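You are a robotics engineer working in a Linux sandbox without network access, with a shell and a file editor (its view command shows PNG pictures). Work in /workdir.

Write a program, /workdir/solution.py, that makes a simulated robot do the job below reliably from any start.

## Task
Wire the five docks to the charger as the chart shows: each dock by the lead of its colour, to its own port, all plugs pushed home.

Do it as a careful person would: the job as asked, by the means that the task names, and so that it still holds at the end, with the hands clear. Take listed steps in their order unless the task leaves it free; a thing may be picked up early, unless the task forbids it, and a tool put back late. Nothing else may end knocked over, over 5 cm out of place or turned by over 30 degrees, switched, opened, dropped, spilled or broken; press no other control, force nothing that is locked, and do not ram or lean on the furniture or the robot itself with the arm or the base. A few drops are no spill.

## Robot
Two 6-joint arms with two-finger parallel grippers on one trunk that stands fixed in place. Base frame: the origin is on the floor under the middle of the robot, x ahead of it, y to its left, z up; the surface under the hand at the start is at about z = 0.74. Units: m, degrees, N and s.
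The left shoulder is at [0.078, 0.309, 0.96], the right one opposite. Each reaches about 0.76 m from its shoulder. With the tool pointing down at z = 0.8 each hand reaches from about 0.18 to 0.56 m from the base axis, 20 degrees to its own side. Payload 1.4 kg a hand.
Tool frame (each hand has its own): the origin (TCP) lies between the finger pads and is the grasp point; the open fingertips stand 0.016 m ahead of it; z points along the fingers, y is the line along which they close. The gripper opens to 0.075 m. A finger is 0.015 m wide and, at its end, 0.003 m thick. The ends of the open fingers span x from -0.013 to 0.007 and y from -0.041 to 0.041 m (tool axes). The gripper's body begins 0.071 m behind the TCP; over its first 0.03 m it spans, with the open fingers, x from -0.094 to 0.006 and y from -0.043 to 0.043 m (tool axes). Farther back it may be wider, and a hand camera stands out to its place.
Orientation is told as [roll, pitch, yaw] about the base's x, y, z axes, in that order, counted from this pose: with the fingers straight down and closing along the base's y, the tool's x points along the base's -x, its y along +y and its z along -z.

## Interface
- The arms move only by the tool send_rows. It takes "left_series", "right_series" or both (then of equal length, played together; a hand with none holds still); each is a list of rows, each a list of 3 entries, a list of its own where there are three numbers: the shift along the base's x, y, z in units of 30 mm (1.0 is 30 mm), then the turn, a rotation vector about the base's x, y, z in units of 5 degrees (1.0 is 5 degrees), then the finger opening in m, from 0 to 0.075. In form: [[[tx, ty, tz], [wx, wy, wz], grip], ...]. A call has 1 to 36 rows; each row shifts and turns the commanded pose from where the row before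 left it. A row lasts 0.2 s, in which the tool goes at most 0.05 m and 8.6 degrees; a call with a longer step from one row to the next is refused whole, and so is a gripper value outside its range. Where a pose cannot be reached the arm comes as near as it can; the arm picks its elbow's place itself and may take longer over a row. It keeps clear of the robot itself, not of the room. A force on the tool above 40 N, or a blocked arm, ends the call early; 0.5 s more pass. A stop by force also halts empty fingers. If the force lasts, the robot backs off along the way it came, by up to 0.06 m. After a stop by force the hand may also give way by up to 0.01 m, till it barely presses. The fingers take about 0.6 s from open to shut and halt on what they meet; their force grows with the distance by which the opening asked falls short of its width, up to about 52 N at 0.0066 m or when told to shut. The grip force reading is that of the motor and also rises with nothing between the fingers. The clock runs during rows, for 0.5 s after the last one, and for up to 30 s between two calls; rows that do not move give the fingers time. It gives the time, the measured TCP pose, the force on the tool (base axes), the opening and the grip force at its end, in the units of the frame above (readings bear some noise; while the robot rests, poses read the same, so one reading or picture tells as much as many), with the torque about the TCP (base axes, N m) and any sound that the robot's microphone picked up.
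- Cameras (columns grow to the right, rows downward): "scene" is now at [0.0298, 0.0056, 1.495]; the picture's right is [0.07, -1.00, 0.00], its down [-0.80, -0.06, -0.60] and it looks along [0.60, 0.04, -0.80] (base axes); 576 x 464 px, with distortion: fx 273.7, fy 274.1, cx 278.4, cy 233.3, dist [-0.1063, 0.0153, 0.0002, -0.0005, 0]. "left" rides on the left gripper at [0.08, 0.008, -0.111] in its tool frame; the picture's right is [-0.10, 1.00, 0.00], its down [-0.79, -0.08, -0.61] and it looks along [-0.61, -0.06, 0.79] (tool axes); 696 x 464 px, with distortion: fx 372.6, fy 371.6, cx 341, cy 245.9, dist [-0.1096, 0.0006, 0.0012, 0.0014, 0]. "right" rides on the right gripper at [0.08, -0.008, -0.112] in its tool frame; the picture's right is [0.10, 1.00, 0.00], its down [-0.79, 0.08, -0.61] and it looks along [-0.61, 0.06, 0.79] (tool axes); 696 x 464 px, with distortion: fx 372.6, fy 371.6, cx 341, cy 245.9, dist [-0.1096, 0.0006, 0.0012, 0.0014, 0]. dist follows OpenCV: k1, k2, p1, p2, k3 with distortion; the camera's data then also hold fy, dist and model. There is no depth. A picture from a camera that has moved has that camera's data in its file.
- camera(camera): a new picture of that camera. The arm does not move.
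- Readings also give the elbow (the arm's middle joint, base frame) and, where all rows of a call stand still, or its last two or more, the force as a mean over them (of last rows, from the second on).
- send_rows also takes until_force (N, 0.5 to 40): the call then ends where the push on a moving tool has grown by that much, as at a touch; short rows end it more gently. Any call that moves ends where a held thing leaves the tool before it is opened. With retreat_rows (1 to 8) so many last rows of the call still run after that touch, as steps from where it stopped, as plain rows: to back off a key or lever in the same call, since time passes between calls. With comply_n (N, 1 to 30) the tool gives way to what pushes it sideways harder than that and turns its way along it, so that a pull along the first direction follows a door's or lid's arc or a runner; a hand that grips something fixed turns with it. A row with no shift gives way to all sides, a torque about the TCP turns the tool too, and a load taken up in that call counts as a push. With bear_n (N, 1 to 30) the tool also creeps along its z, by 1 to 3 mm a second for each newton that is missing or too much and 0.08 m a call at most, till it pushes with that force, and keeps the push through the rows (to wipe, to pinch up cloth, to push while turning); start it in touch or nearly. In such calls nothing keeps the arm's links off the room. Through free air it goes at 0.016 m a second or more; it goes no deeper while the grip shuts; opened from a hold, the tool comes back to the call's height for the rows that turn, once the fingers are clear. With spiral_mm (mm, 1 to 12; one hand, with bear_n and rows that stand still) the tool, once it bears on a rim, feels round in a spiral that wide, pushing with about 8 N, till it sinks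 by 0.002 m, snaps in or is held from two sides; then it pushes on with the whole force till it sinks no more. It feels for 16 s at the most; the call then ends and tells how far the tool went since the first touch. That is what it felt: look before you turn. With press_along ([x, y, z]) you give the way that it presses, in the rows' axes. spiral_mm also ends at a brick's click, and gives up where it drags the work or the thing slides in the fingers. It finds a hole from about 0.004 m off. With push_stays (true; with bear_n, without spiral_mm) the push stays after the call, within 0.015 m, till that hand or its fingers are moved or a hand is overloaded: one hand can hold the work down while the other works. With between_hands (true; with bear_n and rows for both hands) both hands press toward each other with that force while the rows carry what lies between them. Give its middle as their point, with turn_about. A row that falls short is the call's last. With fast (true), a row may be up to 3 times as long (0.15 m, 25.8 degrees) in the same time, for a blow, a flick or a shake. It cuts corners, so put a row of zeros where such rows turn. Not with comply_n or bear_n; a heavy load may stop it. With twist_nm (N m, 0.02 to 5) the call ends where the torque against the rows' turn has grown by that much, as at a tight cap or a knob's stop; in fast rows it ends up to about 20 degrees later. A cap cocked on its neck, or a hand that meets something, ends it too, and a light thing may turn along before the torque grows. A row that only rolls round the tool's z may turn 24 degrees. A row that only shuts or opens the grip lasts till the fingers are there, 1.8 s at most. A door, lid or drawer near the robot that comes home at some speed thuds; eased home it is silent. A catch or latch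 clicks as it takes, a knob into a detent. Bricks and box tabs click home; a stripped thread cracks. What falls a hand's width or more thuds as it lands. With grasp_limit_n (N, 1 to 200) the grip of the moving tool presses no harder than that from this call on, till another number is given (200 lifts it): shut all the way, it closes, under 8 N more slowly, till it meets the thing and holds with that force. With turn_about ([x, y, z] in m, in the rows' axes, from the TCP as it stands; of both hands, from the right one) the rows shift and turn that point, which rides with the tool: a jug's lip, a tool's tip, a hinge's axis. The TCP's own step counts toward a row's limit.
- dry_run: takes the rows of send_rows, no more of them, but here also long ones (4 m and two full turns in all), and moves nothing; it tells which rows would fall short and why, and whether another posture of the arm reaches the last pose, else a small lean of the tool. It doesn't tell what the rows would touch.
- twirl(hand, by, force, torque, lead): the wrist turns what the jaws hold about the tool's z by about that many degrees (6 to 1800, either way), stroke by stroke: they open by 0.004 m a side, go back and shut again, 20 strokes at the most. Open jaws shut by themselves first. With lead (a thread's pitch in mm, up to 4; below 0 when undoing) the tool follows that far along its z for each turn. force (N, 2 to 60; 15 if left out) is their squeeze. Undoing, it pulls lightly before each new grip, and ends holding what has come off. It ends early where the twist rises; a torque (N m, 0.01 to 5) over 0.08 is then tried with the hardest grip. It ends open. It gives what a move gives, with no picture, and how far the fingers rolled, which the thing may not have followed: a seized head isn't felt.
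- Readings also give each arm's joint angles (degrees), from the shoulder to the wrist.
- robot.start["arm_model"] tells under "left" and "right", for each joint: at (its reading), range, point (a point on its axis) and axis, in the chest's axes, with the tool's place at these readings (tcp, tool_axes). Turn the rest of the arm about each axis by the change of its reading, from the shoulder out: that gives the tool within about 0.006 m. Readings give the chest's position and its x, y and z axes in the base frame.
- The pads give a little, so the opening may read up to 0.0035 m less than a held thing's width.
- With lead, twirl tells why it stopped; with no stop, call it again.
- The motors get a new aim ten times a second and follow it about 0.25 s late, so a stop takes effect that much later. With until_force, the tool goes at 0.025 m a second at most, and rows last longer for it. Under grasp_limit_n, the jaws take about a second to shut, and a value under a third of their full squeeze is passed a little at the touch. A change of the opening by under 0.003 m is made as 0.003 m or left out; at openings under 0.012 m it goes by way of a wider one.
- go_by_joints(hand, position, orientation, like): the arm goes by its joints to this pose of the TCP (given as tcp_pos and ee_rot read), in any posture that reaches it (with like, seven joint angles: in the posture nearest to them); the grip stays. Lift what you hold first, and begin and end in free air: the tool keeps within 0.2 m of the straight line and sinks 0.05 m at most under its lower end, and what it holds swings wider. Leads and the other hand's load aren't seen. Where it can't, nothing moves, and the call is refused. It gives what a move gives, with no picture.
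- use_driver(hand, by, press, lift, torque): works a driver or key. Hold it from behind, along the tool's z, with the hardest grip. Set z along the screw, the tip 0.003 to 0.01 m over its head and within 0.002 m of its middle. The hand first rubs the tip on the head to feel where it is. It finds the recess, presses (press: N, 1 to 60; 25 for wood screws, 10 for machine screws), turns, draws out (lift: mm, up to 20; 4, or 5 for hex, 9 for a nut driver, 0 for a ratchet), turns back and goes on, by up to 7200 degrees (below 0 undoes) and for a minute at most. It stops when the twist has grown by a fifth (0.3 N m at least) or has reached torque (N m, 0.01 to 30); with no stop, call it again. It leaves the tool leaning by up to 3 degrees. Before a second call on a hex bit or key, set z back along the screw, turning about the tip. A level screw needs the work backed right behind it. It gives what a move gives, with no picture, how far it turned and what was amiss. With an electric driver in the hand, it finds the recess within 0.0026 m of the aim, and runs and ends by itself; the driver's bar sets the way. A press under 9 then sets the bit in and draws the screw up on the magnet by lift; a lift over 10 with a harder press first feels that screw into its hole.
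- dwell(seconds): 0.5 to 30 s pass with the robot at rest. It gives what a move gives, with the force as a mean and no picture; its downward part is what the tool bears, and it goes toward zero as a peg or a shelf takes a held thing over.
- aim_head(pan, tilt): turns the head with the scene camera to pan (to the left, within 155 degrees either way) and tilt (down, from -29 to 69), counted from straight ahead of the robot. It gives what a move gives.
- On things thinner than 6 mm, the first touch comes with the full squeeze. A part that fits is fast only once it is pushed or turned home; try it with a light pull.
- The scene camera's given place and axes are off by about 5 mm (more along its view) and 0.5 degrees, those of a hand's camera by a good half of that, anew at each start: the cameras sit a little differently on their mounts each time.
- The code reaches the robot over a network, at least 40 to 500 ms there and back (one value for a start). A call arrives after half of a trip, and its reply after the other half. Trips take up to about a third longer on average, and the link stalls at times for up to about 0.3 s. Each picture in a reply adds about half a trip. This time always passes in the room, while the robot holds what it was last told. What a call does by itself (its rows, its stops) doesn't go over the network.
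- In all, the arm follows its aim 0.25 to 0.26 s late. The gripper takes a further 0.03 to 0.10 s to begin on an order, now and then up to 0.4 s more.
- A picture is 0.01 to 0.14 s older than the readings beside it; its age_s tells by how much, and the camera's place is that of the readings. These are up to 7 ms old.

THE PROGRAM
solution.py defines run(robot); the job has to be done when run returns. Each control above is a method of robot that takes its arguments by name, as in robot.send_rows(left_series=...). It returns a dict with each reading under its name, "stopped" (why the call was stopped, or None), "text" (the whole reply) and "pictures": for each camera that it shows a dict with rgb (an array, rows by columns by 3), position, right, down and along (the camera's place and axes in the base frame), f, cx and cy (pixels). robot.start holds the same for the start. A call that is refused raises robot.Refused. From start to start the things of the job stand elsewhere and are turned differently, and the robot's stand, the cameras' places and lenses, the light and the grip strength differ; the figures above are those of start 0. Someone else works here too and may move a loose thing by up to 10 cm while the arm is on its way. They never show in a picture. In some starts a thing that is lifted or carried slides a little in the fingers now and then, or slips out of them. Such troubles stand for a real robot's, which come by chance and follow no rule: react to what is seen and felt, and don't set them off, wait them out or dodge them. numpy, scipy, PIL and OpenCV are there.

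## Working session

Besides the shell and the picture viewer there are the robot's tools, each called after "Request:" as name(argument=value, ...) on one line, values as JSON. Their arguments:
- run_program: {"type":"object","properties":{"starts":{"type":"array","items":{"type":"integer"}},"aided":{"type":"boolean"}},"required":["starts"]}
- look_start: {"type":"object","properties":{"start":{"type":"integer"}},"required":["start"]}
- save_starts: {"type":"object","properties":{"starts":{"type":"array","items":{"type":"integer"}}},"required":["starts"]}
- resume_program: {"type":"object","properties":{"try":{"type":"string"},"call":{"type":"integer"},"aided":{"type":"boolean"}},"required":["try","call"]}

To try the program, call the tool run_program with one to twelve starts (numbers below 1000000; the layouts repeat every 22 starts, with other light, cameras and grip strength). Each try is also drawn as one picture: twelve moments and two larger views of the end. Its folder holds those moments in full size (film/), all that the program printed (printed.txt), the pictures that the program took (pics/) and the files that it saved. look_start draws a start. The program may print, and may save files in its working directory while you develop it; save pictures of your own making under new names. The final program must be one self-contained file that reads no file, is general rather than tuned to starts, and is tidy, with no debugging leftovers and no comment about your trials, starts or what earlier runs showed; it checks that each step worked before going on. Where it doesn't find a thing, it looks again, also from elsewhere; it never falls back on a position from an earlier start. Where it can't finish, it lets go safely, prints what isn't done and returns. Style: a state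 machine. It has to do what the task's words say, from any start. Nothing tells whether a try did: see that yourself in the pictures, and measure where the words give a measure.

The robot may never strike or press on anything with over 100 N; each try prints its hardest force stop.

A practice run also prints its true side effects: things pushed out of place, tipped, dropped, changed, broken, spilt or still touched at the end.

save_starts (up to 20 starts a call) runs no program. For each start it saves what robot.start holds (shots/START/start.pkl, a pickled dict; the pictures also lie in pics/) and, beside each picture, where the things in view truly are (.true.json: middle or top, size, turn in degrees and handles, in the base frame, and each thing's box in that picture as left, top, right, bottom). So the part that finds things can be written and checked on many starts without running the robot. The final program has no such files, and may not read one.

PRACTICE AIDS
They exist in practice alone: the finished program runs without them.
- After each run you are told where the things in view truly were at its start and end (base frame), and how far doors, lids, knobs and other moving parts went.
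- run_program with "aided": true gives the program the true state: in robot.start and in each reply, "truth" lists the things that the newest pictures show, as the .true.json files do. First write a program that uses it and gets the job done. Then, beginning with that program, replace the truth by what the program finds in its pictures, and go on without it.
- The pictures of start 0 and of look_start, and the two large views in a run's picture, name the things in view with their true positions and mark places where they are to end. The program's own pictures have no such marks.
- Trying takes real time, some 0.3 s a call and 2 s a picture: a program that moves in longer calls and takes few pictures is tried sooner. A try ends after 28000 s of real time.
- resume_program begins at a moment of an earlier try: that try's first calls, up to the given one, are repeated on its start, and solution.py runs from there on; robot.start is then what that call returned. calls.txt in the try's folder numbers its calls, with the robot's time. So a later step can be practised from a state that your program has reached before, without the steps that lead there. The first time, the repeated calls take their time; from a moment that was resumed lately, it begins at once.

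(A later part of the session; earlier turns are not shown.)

```bash
cd /workdir && cat src/p1_core.py src/p2_arm.py
```

```text
import itertools

import cv2
import numpy as np
from scipy import ndimage
from scipy.optimize import least_squares, lsq_linear
from scipy.spatial.transform import Rotation

# ----------------------------------------------------------------------------
# Geometry. Lengths in metres, angles in radians, z up, x into the sockets.
# ----------------------------------------------------------------------------

DEG = np.pi / 180
EX, EY, EZ = np.eye(3)
TABLE = 0.74
SIDES = ("left", "right")


class Setback(Exception):
    """A step did not work; the state machine decides what to try next."""


def turn(axis, angle):
    """Rotation matrices about the x, y or z axis (0, 1, 2)."""
    angle = np.asarray(angle, float)
    i, j = (axis + 1) % 3, (axis + 2) % 3
    m = np.zeros(angle.shape + (3, 3))
    m[..., axis, axis] = 1
    m[..., i, i] = m[..., j, j] = np.cos(angle)
    m[..., j, i] = np.sin(angle)
    m[..., i, j] = -m[..., j, i]
    return m


def tool_axes(yaw, pitch, roll=0.0):
    """Tool axes with the fingers pitched forward from straight down."""
    return turn(2, yaw) @ turn(0, roll) @ turn(1, np.pi - np.asarray(pitch))


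def spin(vector):
    return Rotation.from_rotvec(vector).as_matrix()


def spin_between(new, old):
    return Rotation.from_matrix(new @ np.swapaxes(old, -1, -2)).as_rotvec()


def apply(axes, vector):
    return (axes @ np.asarray(vector, float)[..., None])[..., 0]


def wrap(angle):
    return (angle + np.pi) % (2 * np.pi) - np.pi


def length(vector):
    return np.linalg.norm(vector, axis=-1)


def bearing(vector):
    return np.arctan2(vector[..., 1], vector[..., 0])


class Linkage:
    """Kinematics of one arm: a base turn, three parallel joints and a wrist."""

    def __init__(self, model, chest):
        used = [0, 1, 3, 4, 5, 6]
        points = np.array(model["point"])[used] + chest
        tcp = np.array(model["tcp"]) + chest
        self.start = tcp, Rotation.from_matrix(np.transpose(model["tool_axes"])).as_matrix()
        fingers = self.start[1][:, 2]
        wrist = points[5] + fingers * ((points[4] - points[5]) @ fingers)
        self.base = np.r_[points[0, :2], points[1, 2]]
        chain = np.vstack([points[1:4], wrist]) - self.base
        self.shoulder = length(chain[0])
        self.links = length(np.diff(chain, axis=0))
        self.tool = (tcp - wrist) @ self.start[1]
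        self.limits = np.tile([-np.pi, np.pi], (6, 1))
        q = self.inverse(*self.start)[0]
        sense = np.sign((self.forward(q)[3] * np.array(model["axis"])[used]).sum(1))
        room = (np.array(model["range"]) - np.array(model["at"])[:, None])[used] * DEG
        self.limits = np.sort(q[:, None] + sense[:, None] * room, 1)

    def forward(self, q):
        """TCP, tool axes, and the joints' points and axes."""
        slopes = np.cumsum(q[..., 1:4], -1)
        yaw = turn(2, q[..., 0])
        out, across = yaw[..., 0], yaw[..., 1]
        points = [self.base + 0 * out, self.base + self.shoulder * out]
        for k, link in enumerate(self.links):
            slope = slopes[..., k, None]
            points.append(points[-1] + link * (np.sin(slope) * out + np.cos(slope) * EZ))
        wrist = yaw @ turn(1, slopes[..., 2])
        axes = wrist @ turn(0, q[..., 4] - np.pi / 2) @ turn(2, q[..., 5])
        hinges = [EZ + 0 * out, across, across, across, wrist[..., 0], axes[..., 2]]
        return (points[-1] + axes @ self.tool, axes,
                np.stack(points + points[-1:], -2), np.stack(hinges, -2))

    def inverse(self, tcp, axes):
        """Joint angles and their margin to the limits (below zero: out of reach)."""
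        wrist = tcp - axes @ self.tool - self.base
        q1 = bearing(wrist)
        m = turn(2, -q1) @ axes
        slope = np.arctan2(m[..., 0, 2], m[..., 2, 2]) % (2 * np.pi)
        upper, fore, hand = self.links
        r = length(wrist[..., :2]) - self.shoulder - hand * np.sin(slope)
        z = wrist[..., 2] - hand * np.cos(slope)
        cosine = (r * r + z * z - upper ** 2 - fore ** 2) / (2 * upper * fore)
        q3 = np.arccos(np.clip(cosine, -1, 1))
        q2 = np.arctan2(r, z) - np.arctan2(fore * np.sin(q3), upper + fore * np.cos(q3))
        q5 = np.pi / 2 - np.arcsin(np.clip(m[..., 1, 2], -1, 1))
        q6 = np.arctan2(m[..., 1, 0], m[..., 1, 1])
        q = np.stack(np.broadcast_arrays(q1, q2, q3, slope - q2 - q3, q5, q6), -1)
        margin = np.minimum(q - self.limits[:, 0], self.limits[:, 1] - q).min(-1)
        return q, np.minimum(margin, q3 - 15 * DEG)

    def weight_torque(self, q):
        """Rough torque of the arm's own weight at each joint."""
        _, axes, points, hinges = self.forward(q)
        centres = np.concatenate([(points[..., 1:4, :] + points[..., 2:5, :]) / 2,
                                  points[..., 5:, :] + axes[..., None, :, 2] * 0.035,
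                                  points[..., 5:, :] + axes[..., None, :, 2] * 0.095], -2)
        weights = -9.81 * np.array([1.5, 1.0, 0.45, 0.4, 0.7]) * np.triu(np.ones((6, 5)), -1)
        levers = weights @ centres - weights.sum(1)[:, None] * points
        return (np.cross(levers, EZ) * hinges).sum(-1)


class Friction:
    """Learns how far each soft joint trails its command, by direction and load."""

    PRIOR = DEG * np.array([[0, 0, .35, 0], [.3, -.05, .3, .105], [-.1, 0, .25, .11],
                            [.3, -.5, .45, .35], [0, -.7, .6, .35], [0, 0, .55, 0]])
    DOUBT = DEG * np.array([[.08, 0, .08, 0], [.3, .04, .15, .02], [.3, .05, .15, .02],
                            [.5, .5, .15, .15], [.15, .5, .12, .15], [.1, 0, .12, 0]])

    def __init__(self):
        self.terms = self.PRIOR.copy()
        self.doubt = np.array([np.diag(d ** 2) for d in self.DOUBT])

    @staticmethod
    def features(load, way):
        return np.stack(np.broadcast_arrays(1.0, load, way, way * abs(load)), -1)

    def lag(self, load, way):
        return (self.features(load, way) * self.terms).sum(-1)

    def learn(self, load, way, lag, travel):
        drift = (0.03 * DEG) ** 2 * (1 + min(travel / (3 * DEG), 12))
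        for j in np.nonzero(way)[0]:
            f = self.features(load[j], way[j])
            self.doubt[j] += np.diag([drift, 0, drift / 3, 0])
            spread = self.doubt[j] @ f
            gain = spread / (f @ spread + (0.1 * DEG) ** 2)
            self.terms[j] += gain * np.clip(lag[j] - f @ self.terms[j], -0.8 * DEG, 0.8 * DEG)
            self.doubt[j] -= np.outer(gain, spread)


class View:
    """One picture with its lens and the place it was taken from."""

    def __init__(self, picture):
        self.rgb = np.asarray(picture["rgb"])
        self.lens = np.array([[picture["f"], 0, picture["cx"]],
                              [0, picture.get("fy", picture["f"]), picture["cy"]], [0, 0, 1.0]])
        self.dist = np.array(picture.get("dist", np.zeros(5)), float)
        axes = np.transpose([picture["right"], picture["down"], picture["along"]])
        self.told = np.array(picture["position"], float), Rotation.from_matrix(axes).as_matrix()
        self.origin, self.axes = self.told

    def pixels(self, local):
        """Pixels of points in camera axes; points well out of view land far outside."""
        depth = np.maximum(local[..., 2], 1e-4)
        x, y = local[..., 0] / depth, local[..., 1] / depth
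        r = np.minimum(x * x + y * y, 2.5)
        k1, k2, p1, p2, k3 = self.dist
        gain = 1 + r * (k1 + r * (k2 + r * k3))
        x0, y0 = np.clip(x, -2, 2), np.clip(y, -2, 2)
        bent = np.stack([x * gain + 2 * p1 * x0 * y0 + p2 * (r + 2 * x0 * x0),
                         y * gain + 2 * p2 * x0 * y0 + p1 * (r + 2 * y0 * y0)], -1)
        return bent * np.diag(self.lens)[:2] + self.lens[:2, 2]

    def project(self, points):
        return self.pixels((points - self.origin) @ self.axes)

    def sees(self, points, border=0):
        uv = self.project(points)
        return ((uv >= border) & (uv <= np.array(self.rgb.shape[1::-1]) - 1 - border)).all(-1)

    def rays(self, uv):
        uv = np.asarray(uv, float)
        flat = cv2.undistortPointsIter(uv.reshape(-1, 1, 2), self.lens, self.dist, None, None,
                                       (cv2.TERM_CRITERIA_COUNT, 25, 0)).reshape(uv.shape)
        return np.concatenate([flat, np.ones(uv.shape[:-1] + (1,))], -1) @ self.axes.T

    def on_plane(self, uv, axis, value):
        rays = self.rays(uv)
        return self.origin + rays * ((value - self.origin[axis]) / rays[..., axis])[..., None]

    def sample(self, image, points, smooth=cv2.INTER_LINEAR):
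        """The image at a grid of points in space; zero where they are out of view."""
        uv = np.clip(self.project(points), -1e4, 1e4).astype(np.float32)
        return cv2.remap(image, uv[..., 0], uv[..., 1], smooth)


# ----------------------------------------------------------------------------
# One arm: where its hand truly is, and how to move it in spite of soft joints.
# ----------------------------------------------------------------------------

OPEN = 0.075
OFFSET, SHIFT, MOUNT_TURN, MOUNT_SHIFT, PLAY, SAG = (
    slice(0, 6), slice(6, 9), slice(9, 12), slice(12, 15), slice(15, 21), slice(21, 27))
MODEL_PRIOR = np.r_[np.zeros(15), DEG * np.array([.22, .06, .03, 0, .1, 0]),
                    0, .0015, .002, .006, .002, 0]
MODEL_DOUBT = np.r_[DEG * np.array([1, 1.5, 1.5, 4, 4, 4]), [.03] * 3, [.5 * DEG] * 3, [.003] * 3,
                    DEG * np.array([.08, .05, .04, .04, .08, .04]),
                    1e-5, .0007, .001, .002, .002, 1e-5]
SOFTNESS = np.array([.0135, .014, .015, .107, .105, .1])    # radians per newton metre
PLAY_WIDTH = 0.2 * DEG


class Arm:
    def __init__(self, robot, side):
        self.robot, self.side = robot, side
        chest = np.array([0, 0, round(robot.start["chest position"][2], 3)])
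        self.linkage = Linkage(robot.start["arm_model"][side], chest)
        self.friction = Friction()
        self.model = MODEL_PRIOR.copy()
        tcp, axes = self.linkage.start
        origin, camera = View(robot.start["pictures"][side]).told
        self.mount = (origin - tcp) @ axes, axes.T @ camera
        self.q = self.command = self.linkage.inverse(tcp, axes)[0]
        self.slack = np.zeros(6)
        self.grip = OPEN
        self.reply = robot.start
        self.heard = []
        self.adrift = False

    # -- the calibrated model

    def true_pose(self, q, slack, model=None, load=None):
        model = self.model if model is None else model
        load = self.linkage.weight_torque(q) if load is None else load
        tcp, axes, _, _ = self.linkage.forward(
            q + model[OFFSET] - model[PLAY] * slack + model[SAG] * load)
        return tcp + model[SHIFT], axes

    def camera_in_tool(self, model=None):
        model = self.model if model is None else model
        return self.mount[0] + model[MOUNT_SHIFT], spin(model[MOUNT_TURN]) @ self.mount[1]

    def camera_pose(self, tcp, axes, model=None):
        origin, camera = self.camera_in_tool(model)
        return tcp + axes @ origin, axes @ camera

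    def joints_for(self, tcp, axes):
        """Motor angles (play left aside) for a true pose, and their margin."""
        q, margin = self.linkage.inverse(tcp - self.model[SHIFT], axes)
        motors = q - self.model[OFFSET] - self.model[SAG] * self.linkage.weight_torque(q)
        limits = self.linkage.limits
        return motors, np.minimum(margin, np.minimum(motors - limits[:, 0], limits[:, 1] - motors).min(-1))

    @property
    def pose(self):
        return self.true_pose(self.q, self.slack)

    @property
    def width(self):
        return self.reply[self.side + "_width"]

    def look(self):
        view = View(self.robot.camera(camera=self.side)["pictures"][self.side])
        axes = view.told[1] @ self.mount[1].T
        self.note(self.linkage.inverse(view.told[0] - axes @ self.mount[0], axes)[0])
        view.arm, view.q, view.slack, view.width = self, self.q, self.slack, self.width
        return self.place(view)

    def place(self, view):
        view.tool = self.true_pose(view.q, view.slack)
        view.origin, view.axes = self.camera_pose(*view.tool)
        return view

    # -- moving

    def note(self, q):
        self.slack = np.clip(self.slack + (q - self.q) / PLAY_WIDTH, -1, 1)
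        self.q = q

    def read(self, reply):
        self.reply = reply
        axes = Rotation.from_euler("xyz", reply[self.side + "_ee_rot"], degrees=True).as_matrix()
        self.note(self.linkage.inverse(np.array(reply[self.side + "_tcp_pos"]), axes @ turn(1, np.pi))[0])

    def send(self, commands, hold):
        """Plays joint commands as rows; returns why the robot stopped, or None."""
        commands = np.vstack([self.command, commands])
        tcp, axes, _, _ = self.linkage.forward(commands)
        rows = []
        for k in range(1, len(commands)):
            shift, twist = tcp[k] - tcp[k - 1], spin_between(axes[k], axes[k - 1]) / DEG
            n = int(max(length(shift) / 0.049, length(twist) / 8.5)) + 1
            rows += [[(shift / 0.03 / n).tolist(), (twist / 5 / n).tolist(), self.grip]] * n
        rows += [[[0, 0, 0], [0, 0, 0], self.grip]] * hold
        self.command = commands[-1]
        for part in np.array_split(np.arange(len(rows)), (len(rows) + 35) // 36):
            reply = self.robot.send_rows(**{self.side + "_series": [rows[k] for k in part]})
            self.adrift |= bool(reply["stopped"]) or "out of reach" in reply["text"]
            if reply.get("heard"):
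                self.heard.append(str(reply["heard"]))
            if reply["stopped"]:
                break
        return reply

    def follow(self, tcp, axes, force=None, hold=2, free=True):
        """Follows true poses, one a row, leading each joint by its friction.

        force: one push per row (newtons, base axes) and the point where it acts.
        """
        links, margin = self.joints_for(tcp, axes)
        if margin.min() < 0.5 * DEG:
            raise Setback("a pose is out of reach")
        loads = self.linkage.weight_torque(links)
        play = self.model[PLAY]
        start = self.q
        target, link = self.q.copy(), self.q - play * self.slack
        middle = self.friction.lag(loads[0], 0)
        lead = np.clip((self.command - self.q - middle) / (self.friction.lag(loads[0], 1) - middle), -.6, .6)
        way, turned, commands = np.zeros(6), self.q.copy(), []
        for wanted, load in zip(links, loads):
            moves = abs(wanted - link) > np.where(np.sign(wanted - link) == way, 0, 0.08 * DEG)
            new_way = np.where(moves, np.sign(wanted - link), way)
            turned = np.where(new_way != way, target, turned)
            link = np.where(moves, wanted, link)
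            target = np.where(moves, wanted + play * new_way, target)
            way = new_way
            commands.append(target + self.friction.lag(load, np.where(way != 0, way, lead * 0.5)))
        commands = np.array(commands)
        if force is not None:
            pushes, point = force
            _, _, points, hinges = self.linkage.forward(links)
            levers = np.cross(hinges, point - self.model[SHIFT] - points)
            commands += apply(levers, pushes) * SOFTNESS
        reply = self.send(commands, hold)
        self.note(turned)
        self.read(reply)
        if reply["stopped"]:
            self.command = self.q.copy()
        elif free and force is None and hold >= 2 and not self.adrift:
            settled = (self.q - turned) * way > 0.7 * DEG
            self.friction.learn(loads[-1], way * settled, self.command - self.q, length(self.q - start))
        return reply["stopped"]

    def settle(self):
        """In free air after a stop: makes the robot's command known again."""
        if self.adrift:
            reply, q = self.reply, self.q
            self.read(self.robot.go_by_joints(
                hand=self.side, position=list(reply[self.side + "_tcp_pos"]),
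                orientation=list(reply[self.side + "_ee_rot"]), like=list(reply[self.side + "_joint angles"])))
            self.command, self.adrift = q, False

    @staticmethod
    def sweep(poses, step, twist, ease=True):
        """Rows through a list of poses, slowing down at the end."""
        legs = [(a, b[0] - a[0], spin_between(b[1], a[1])) for a, b in zip(poses, poses[1:])]
        spans = np.array([max(length(d) / step, length(w) / twist, 1e-6) for _, d, w in legs])
        total = spans.sum()
        tail = [gap for gap in (0.85, 0.3, 0.08) if gap < total * 0.8] if ease else []
        run = total - (tail[0] if tail else 0)
        marks = np.r_[np.linspace(0, run, int(np.ceil(run)) + 1)[1:], total - np.array(tail[1:] + [0] * bool(tail))]
        tcp, axes = [], []
        for mark in marks:
            k = min(np.searchsorted(np.cumsum(spans), mark - 1e-9), len(legs) - 1)
            (p, a), d, w = legs[k]
            part = (mark - spans[:k].sum()) / spans[k]
            tcp.append(p + d * part)
            axes.append(spin(w * part) @ a)
        return np.array(tcp), np.array(axes)

    def move(self, *poses, step=0.03, twist=6.5 * DEG, hold=2, free=True):
        self.travel(*self.sweep([self.pose, *poses], step, twist), hold=hold, free=free)

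    def travel(self, tcp, axes, **options):
        stop = self.follow(tcp, axes, **options)
        if stop:
            raise Setback(f"the {self.side} arm stopped: {stop}")

    def rise(self, height):
        """Lifts the hand from wherever it is, as straight as the joints' limits allow."""
        q, commands = self.q, []
        for _ in range(4):
            tcp, _, points, hinges = self.linkage.forward(q)
            rates = np.hstack([np.cross(hinges, tcp - points), 0.05 * hinges]).T
            room = (self.linkage.limits - q[:, None]) * 0.5 + [0.2 * DEG, -0.2 * DEG]
            q = q + lsq_linear(rates, np.r_[EZ * height / 4, 0, 0, 0], room.clip(-8 * DEG, 8 * DEG).T).x
            commands.append(q + self.friction.lag(self.linkage.weight_torque(q), np.sign(q - self.q)))
        reply = self.send(np.array(commands), 2)
        self.read(reply)
        if reply["stopped"]:
            self.command = self.q.copy()

    def set_grip(self, opening, rows=3):
        self.grip = float(np.clip(opening, 0, OPEN))
        reply = self.send(np.empty((0, 6)), rows)
        self.read(reply)
        if reply["stopped"]:
            self.command = self.q.copy()
```

```bash
cd /workdir && cat src/p5_plug.py
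```

```text
# ----------------------------------------------------------------------------
# Plugs: found roughly from the head, then fitted to their outline in a hand's view.
# ----------------------------------------------------------------------------

BODY, THICK = 0.027, 0.011
NOSE = BODY / 2 + 0.01                          # from the body's middle to the metal tip's end
WIDTH = {"flat": 0.017, "small": 0.013}
FELT = {"flat": 0.016, "small": 0.012, "on its side": 0.01}     # the opening that reads in a grip
LYING = TABLE + THICK / 2
SIGNS = np.array(list(itertools.product((-1, 1), repeat=3)))
RING = np.stack([np.zeros(8), np.cos(np.arange(8) * np.pi / 4), np.sin(np.arange(8) * np.pi / 4)], -1)
BOOT = np.vstack([RING * 0.0036 - EX * x for x in (BODY / 2, BODY / 2 + 0.0085)])
ROLLS = np.arange(-75, 91, 15) * DEG
RISES = np.arange(-0.009, 0.013, 0.0002)
CORD = np.vstack([RING * 0.003 - EX * (BODY / 2 + 0.008), RING * 0.0045 - EX * 0.04 - EZ * 0.002])


class Eye:
    """Tells the leads' colours in one camera, given how it shows the docks and the table."""

    colours = tint(list(PALETTE.values()))

    def __init__(self, white, ground):
        self.white, self.ground = white, ground - white

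    def shares(self, rgb):
        """For each lead, how much of its colour each pixel has."""
        hue, colours = tint(rgb) - self.white - self.ground, self.colours - self.ground
        lean = hue @ colours.T / length(colours)
        return ((lean / length(colours)) * (lean == lean.max(-1, keepdims=True))
                * (lean > length(hue)[..., None] * np.cos(30 * DEG)))

    def masks(self, view):
        """For each lead, the pixels that show it."""
        masks = (self.shares(blur(view.rgb, 0.6)) > 0.42).astype(np.uint8)
        return cv2.morphologyEx(cv2.morphologyEx(masks, cv2.MORPH_OPEN, disc(1)), cv2.MORPH_CLOSE, disc(1))

    def cover(self, view, lead):
        """How much of each pixel the lead covers; not a number where another lead may hide it."""
        masks = self.masks(view)
        mask, others = masks[..., lead], np.delete(masks, lead, -1).max(-1)
        colour = np.exp(self.colours[lead] @ TINT_AXES)
        chroma = blur(view.rgb, 0.6) @ ((colour - colour.mean()) / np.exp(self.white @ TINT_AXES)).astype(np.float32)
        low, high = cv2.erode(chroma, disc(3)), cv2.dilate(chroma, disc(3))
        edge = (chroma - low) / (high - low + 1e-3)
        cover = np.maximum(cv2.erode(mask, disc(2)), edge * cv2.dilate(mask, disc(1)))
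        return np.where(cv2.dilate(cv2.morphologyEx(others, cv2.MORPH_OPEN, disc(2)), disc(2)), np.nan, cover)


class Plug:
    """A plug's place; its own x points to its tip."""

    def __init__(self, centre, yaw, width, tilt=0.0, roll=0.0, thick=THICK):
        self.centre, self.width, self.thick = np.array(centre, float), width, thick
        self.yaw, self.tilt, self.roll = wrap(yaw), tilt, roll

    @property
    def axes(self):
        return turn(2, self.yaw) @ turn(0, self.roll) @ turn(1, -self.tilt)

    @property
    def kind(self):
        return "flat" if self.width > 0.014 else "small"

    @property
    def tip(self):
        return self.centre + self.axes[:, 0] * NOSE

    @property
    def rear(self):
        return self.centre - self.axes[:, 0] * BODY / 2

    def rolled(self, roll):
        """This plug on the table, rolled about its own axis."""
        height = (self.width * abs(np.sin(roll)) + THICK * np.cos(roll)) / 2
        return Plug([*self.centre[:2], TABLE + height], self.yaw, self.width, roll=roll)

    def outline(self, view, pixels, corners):
        """How far inside the outline of a convex part each pixel is, from 0 to 1."""
        uv = view.project(self.centre + corners @ self.axes.T)
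        hull = uv[cv2.convexHull(uv.astype(np.float32), returnPoints=False)[:, 0]]
        out = (np.roll(hull, -1, 0) - hull)[:, ::-1] * [1, -1]
        out /= length(out)[:, None] + 1e-9
        return np.clip(0.5 - (pixels @ out.T - (hull * out).sum(1)).max(1) / 3, 0, 1)

    def misfit(self, view, pixels, cover, glare=False):
        """Difference between a lead's cover of some pixels and this plug's outline.

        With glare, the top face need not show the lead's colour.
        """
        half = np.array([BODY, self.width, self.thick]) / 2
        body = (SIGNS[:, None] * (half - 0.0007 * (1 - np.eye(3)))).reshape(-1, 3)
        least = solid = np.maximum(self.outline(view, pixels, body), self.outline(view, pixels, BOOT))
        most = np.maximum(solid, self.outline(view, pixels, CORD))
        if (view.origin - self.centre) @ self.axes[:, 0] > half[0]:
            metal = SIGNS * [0.005, half[1] - 0.002, 0.0028] + EX * (NOSE - 0.005)
            least = least * (1 - self.outline(view, pixels, metal))
        if glare:
            top = self.outline(view, pixels, SIGNS * [half[0], half[1] + 0.002, 0.004] + EZ * (half[2] + 0.003))
            least, most = self.outline(view, pixels, body) * (1 - top), np.maximum(most, top)
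        return cover - np.clip(cover, least, most), least


def window(view, cover, point, radius):
    """Every other pixel round a point, and the cover there."""
    r = radius * view.lens[0, 0] / max((point - view.origin) @ view.axes[:, 2], 0.08)
    rows, columns = np.indices(cover.shape)
    pixels = np.stack([columns, rows], -1)[((rows + columns) % 2 == 0) & ~np.isnan(cover)]
    pixels = pixels[length(pixels - view.project(point)) < r]
    return pixels.astype(float), cover[pixels[:, 1], pixels[:, 0]]


def fit_plug(view, cover, guess, doubt, glare=False):
    """Refines a plug in a view; doubt: of its x, y, z, yaw, width and tilt about its front edge.

    Glare goes with a view from behind, where colour outside the outline is mostly the cord.
    Gives the plug and the share of its outline that the picture contradicts.
    """
    pixels = window(view, cover, guess.centre, 0.028)

    def plug(x):
        x = (x - 1) * doubt
        new = Plug(guess.centre, guess.yaw + x[3], guess.width + x[4], guess.tilt + x[5], guess.roll, guess.thick)
        new.centre += guess.axes @ (x[:3] - EZ * np.sin(x[5]) * BODY / 2)
        return new

    def misfit(x):
        errors = plug(x).misfit(view, *pixels, glare)[0]
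        return np.r_[errors / np.hypot(1, glare * errors.clip(0) / 0.4), x - 1]

    rises = np.arange(-2.25, 2.3, 0.5) if doubt[2] else [0.0]
    tilts = [0, -1, -2, -3] if doubt[5] else [0]
    start = min((np.array([0, 0, z, 0, 0, tilt]) + 1 for z in rises for tilt in tilts), key=lambda x: length(misfit(x)))
    best = plug(least_squares(misfit, start, diff_step=1e-3, max_nfev=25, xtol=1e-3).x)
    errors, inside = best.misfit(view, *pixels, glare)
    return best, ((errors ** 2 * np.where(errors < 0, 1, 0.25)).sum() + 5) / (inside.sum() + 5)


def front_edge(view, eye, lead, plug):
    """For each rise of a plug's front edge, seen from behind: does its colour end there, and how sharply."""
    across = np.linspace(-0.27, 0.27, 13)[:, None] * plug.width
    edge = EX * (BODY / 2 - 0.001) + EZ * (plug.thick / 2 + RISES[:, None, None]) + EY * across
    strip = view.sample(view.rgb, plug.centre + edge @ plug.axes.T, cv2.INTER_CUBIC).mean(1)
    rgb = ndimage.gaussian_filter1d(strip / np.exp(eye.white @ TINT_AXES), 1.0, axis=0)
    hue, (u, v) = tint(rgb + 8), eye.colours[lead] / length(eye.colours[lead])
    noise = 0.02 + 1 / (abs(rgb).mean(1) + 2)
    coloured = ((hue @ [u, v] - abs(hue @ [v, -u]) / 2 - noise) / 0.05).clip(0, 1)
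    sharp = length(np.gradient(np.sqrt(rgb.clip(0) + 10), axis=0))
    return ndimage.convolve1d(coloured, np.sign(np.arange(-12, 13)) / 12, mode="nearest"), sharp / (sharp + 0.3)


def edge_tilt(ends, sharp):
    """The tilt that brings the front edge to the sharpest line near where the colour ends."""
    near = np.exp(-((RISES - RISES[ends.argmax()]) / 0.0015) ** 2 / 2)
    return np.arcsin(RISES[(sharp * near).argmax()] / BODY)


class Hold:
    """How a plug sits in a hand: where its rear face is, and the tool's pitch that makes it level."""

    def __init__(self, plug, tool):
        tcp, axes = tool
        self.rear, self.width, self.thick = (plug.rear - tcp) @ axes * [1, 0, 1], plug.width, plug.thick
        self.pitch = self.first_pitch = np.arcsin(axes[:, 2] @ plug.axes[:, 0])
        self.evidence = np.zeros((2, len(RISES)))

    def plug(self, tool, pitch=None):
        tcp, axes = tool
        own = axes @ tool_axes(0, self.pitch if pitch is None else pitch).T
        yaw, roll, dip = Rotation.from_matrix(own).as_euler("ZXY")
        return Plug(tcp + axes @ self.rear + own[:, 0] * BODY / 2, yaw, self.width, -dip, roll, self.thick)

    def refit(self, view, eye, lead):
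        """Takes in one more picture from the hand; gives the share of the outline that it contradicts."""
        tcp, axes = view.tool
        doubt = [0, 0.001, 0.003, 0, 0.0003, 0]
        plug, error = fit_plug(view, eye.cover(view, lead), self.plug(view.tool), doubt, glare=True)
        self.rear = (plug.rear - tcp) @ axes
        ends, sharp = front_edge(view, eye, lead, self.plug(view.tool, self.first_pitch))
        jump = (RISES - np.sin(self.first_pitch - self.pitch) * BODY) / (0.005 if self.evidence.any() else 0.014)
        self.evidence = 0.6 * self.evidence + [ends - jump ** 2, sharp]
        self.pitch = self.first_pitch - edge_tilt(*self.evidence)
        return error


def fit_from_behind(view, eye, lead, guess):
    """Fits a plug that is about to be taken from behind. A cord that arches lifts its rear."""
    cover, doubt = eye.cover(view, lead), [0.0003, 0.005, 0.002, 3 * DEG, 0.001]
    plug, error = fit_plug(view, cover, guess, doubt + [0], glare=True)
    ends, sharp = front_edge(view, eye, lead, plug)
    ends = ends - (RISES / 0.014) ** 2
    plug.centre[2] -= 0.001                     # glare makes the top face look higher
    if ends.max() > 0.8:
        tilt, rear = edge_tilt(ends, sharp), plug.rear
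        plug.tilt = tilt if tilt < -3.5 * DEG else 0.0
        plug.centre += rear - plug.rear
        return plug, error
    tilted, less = fit_plug(view, cover, guess, doubt + [8 * DEG])
    if tilted.rear[2] > guess.rear[2] + 0.0065 and less < error + 0.05:
        return tilted, less * 0.75
    return plug, error


def best_roll(view, cover, plug, rolls):
    """A twisted cord rolls its plug: tells which of some rolls fits a view best."""
    doubt = [0.003, 0.005, 0.001, 3 * DEG, 0.0003, 0]
    return min(rolls, key=lambda roll: fit_plug(view, cover, plug.rolled(roll), doubt)[1])


def table_grid(near, reach):
    """Points a millimetre apart, at the height of a lying plug's middle."""
    steps = np.arange(-reach, reach, 0.001)
    return np.stack(np.meshgrid(near[0] + steps, near[1] + steps, [LYING], indexing="ij"), -1)[:, :, 0]


def plugs_in_view(view, cover, near, reach):
    """The plugs of one lead that lie on the table within a reach of a place."""
    grid = table_grid(near, reach)
    flat = view.sample(cover, grid)
    hidden = np.isnan(flat)
    flat[hidden] = (blur(np.nan_to_num(flat), 4) / (blur(~hidden, 4) + 1e-3))[hidden] > 0.4
    body = cv2.morphologyEx(flat, cv2.MORPH_OPEN, disc(5))
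    found = []
    for at in peaks(blur(flat, 5) * cv2.dilate(cv2.erode(flat, disc(5)), disc(2)), 0.5, 22, 3):
        close = length(grid - grid[tuple(at)]) < 0.022
        centre = np.average(grid[close], 0, body[close] + 1e-9)
        pixels = window(view, cover, centre, 0.032)
        guesses = [Plug(centre, yaw, 0.015) for yaw in np.arange(0, 360, 15) * DEG]
        errors = np.array([(guess.misfit(view, *pixels)[0] ** 2).sum() for guess in guesses])
        ends = (errors.argmin(), (errors.argmin() + 12) % 24)
        plug, error = min((fit_plug(view, cover, guesses[k], [.005, .005, 0, 15 * DEG, .002, 0]) for k in ends),
                          key=lambda fit: fit[1])
        if error < 0.25 and 0.009 < plug.width < 0.02:
            found.append(plug)
    return found


class Surroundings:
    """How other leads lie round a plug, as a hand sees it from above."""

    def __init__(self, view, masks, lead, plug):
        grid = table_grid(plug.centre, 0.11)
        own = view.sample(masks[..., lead].copy(), grid)
        others = view.sample(np.delete(masks, lead, -1).max(-1), grid)
        x, y, _ = np.moveaxis((grid - plug.centre) @ plug.axes, -1, 0)
        beside = abs(y) - plug.width / 2
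        self.covered = others[(beside < -0.002) & (x > -0.02) & (x < BODY / 2)].sum() > 12
        self.flanked = others[(beside < 0.011) & (x > -0.013) & (x < 0.009)].sum() > 12
        labels = cv2.connectedComponents(own)[1]
        joined = np.isin(labels, labels[(beside < 0) & (abs(x) < BODY / 2) & (own > 0)])
        near, beyond = (cv2.dilate(part.astype(np.uint8), disc(10)) for part in (joined, own & ~joined))
        self.pinned = (near & beyond & others)[np.hypot(x, y) < 0.1].sum() > 12


def cord_pieces(view, masks, lead, near):
    """Straight pieces of a lead's cord round a place, each with its distance from any other lead or plug."""
    grid = table_grid(near, 0.16) - EZ * 0.003
    own = view.sample(masks[..., lead].copy(), grid)
    others = view.sample(np.delete(masks, lead, -1).max(-1), grid) | cv2.morphologyEx(own, cv2.MORPH_OPEN, disc(4))
    clear = cv2.distanceTransform(1 - others, cv2.DIST_L2, 3) * 0.001
    points = grid[own > 0]
    for point, free in zip(points[::25], clear[own > 0][::25]):
        piece = points[length(points - point) < 0.014]
        if len(piece) > 40 and free > 0.005:
            _, spread, directions = np.linalg.svd(piece - piece.mean(0), full_matrices=False)
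            if spread[1] < 0.27 * spread[0]:
                yield Plug(piece.mean(0), bearing(directions[0]), 0.007), free


class Tabletop:
    """The head's view of the table: its extent, where the leads run and their loose plugs."""

    def __init__(self, view, eye, hiding):
        free = np.ones(view.rgb.shape[:2], np.uint8)
        for low, high in hiding:
            corners = view.project((low + high) / 2 + SIGNS * (high - low) / 2)
            cv2.fillConvexPoly(free, cv2.convexHull(corners.round().astype(np.int32)), 0)
        points = MAP + EZ * LYING
        top, free = view.sample(view.rgb, points, cv2.INTER_CUBIC), view.sample(free, points, cv2.INTER_NEAREST)
        plain = (length(tint(blur(top, 1.5)) - eye.white - eye.ground) < 0.08) & (top.sum(-1) > 120)
        plain = cv2.morphologyEx(plain.astype(np.uint8), cv2.MORPH_CLOSE, disc(5))
        surface = np.zeros_like(plain)
        parts = blobs(cv2.morphologyEx(plain, cv2.MORPH_OPEN, disc(8)), 1)
        if not parts:
            raise Setback("no table in view")
        cv2.fillConvexPoly(surface, cv2.convexHull(parts[0].astype(np.int32)), 1)
        self.inland = cv2.distanceTransform(np.pad(surface, 1), cv2.DIST_L2, 3)[1:-1, 1:-1] * CELL
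        self.shares = ((eye.shares(top) - 0.15) / 0.85).clip(0, 1) * (surface * free)[..., None]
        self.plugs = [self.find_plugs(share) for share in np.moveaxis(self.shares, -1, 0)]

    def cord(self, lead):
        """Points of the table where a lead shows."""
        parts = blobs(self.shares[..., lead] > 0.2, 25)
        return np.vstack([np.empty((0, 3))] + [MAP[part[:, 1], part[:, 0]] + EZ * LYING for part in parts])

    def free_end(self, lead, last_place, other_end):
        """Where a plug that does not show is: past the table's edge, covered in its place or at its cord's end."""
        cord = self.cord(lead)
        brink = cord[self.at(self.inland, cord) < 0.012]
        if not len(cord) or (not len(brink) and last_place is not None and length(cord - last_place).min() < 0.04):
            return None
        points = brink if len(brink) else cord
        return points[length(points - other_end).argmax()]

    @staticmethod
    def at(image, points):
        cells = ((points - MAP[0, 0])[..., :2] / CELL).round().astype(int).clip(0, np.array(MAP.shape[:2]) - 1)
        return image[tuple(np.moveaxis(cells, -1, 0))]

    def hazard(self, points, headings, lead):
        """For points and headings of a lead, a cost for being near another lead or the table's edge."""
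        others = np.delete(self.shares, lead, -1).max(-1) < 0.3
        clear = cv2.distanceTransform(others.astype(np.uint8), cv2.DIST_L2, 3) * CELL
        middles, rears, tails = (points[..., None, :] - back * turn(2, headings)[..., 0] for back in (0, 0.015, 0.08))
        return (5 * (0.035 - self.at(clear, middles)).clip(0) + 5 * (0.025 - self.at(clear, rears)).clip(0)
                + 20 * (0.055 - self.at(self.inland, middles)).clip(0)
                + 20 * (0.03 - self.at(self.inland, tails)).clip(0))

    @staticmethod
    def find_plugs(share):
        found = []
        for at in peaks(blur(share, 2.2), 0.6, 14, 3):
            centre = MAP[tuple(at)]
            for _ in range(3):
                weight = share * (length(MAP - centre) < 0.017)
                centre = np.average(MAP.reshape(-1, 3), 0, weight.ravel())
            near = length(MAP - centre) < 0.05
            offsets, weight = MAP[near] - centre, share[near]
            yaws = np.arange(0, 360, 5) * DEG
            x, y, _ = np.moveaxis(offsets @ turn(2, yaws), -1, 0)
            body = (abs(x) < BODY / 2 + 0.002) & (abs(y) < 0.008)
            tail = (x < -BODY / 2) & (x > -0.035) & (abs(y) < 0.005)
            best = ((body + tail * 1.0 - (x > BODY / 2 + 0.003)) @ weight).argmax()
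            width = weight @ ((abs(x[best]) < 0.01) & (abs(y[best]) < 0.016)) * CELL ** 2 / 0.02
            found.append(Plug(centre + EZ * LYING, yaws[best], width))
        return found
```

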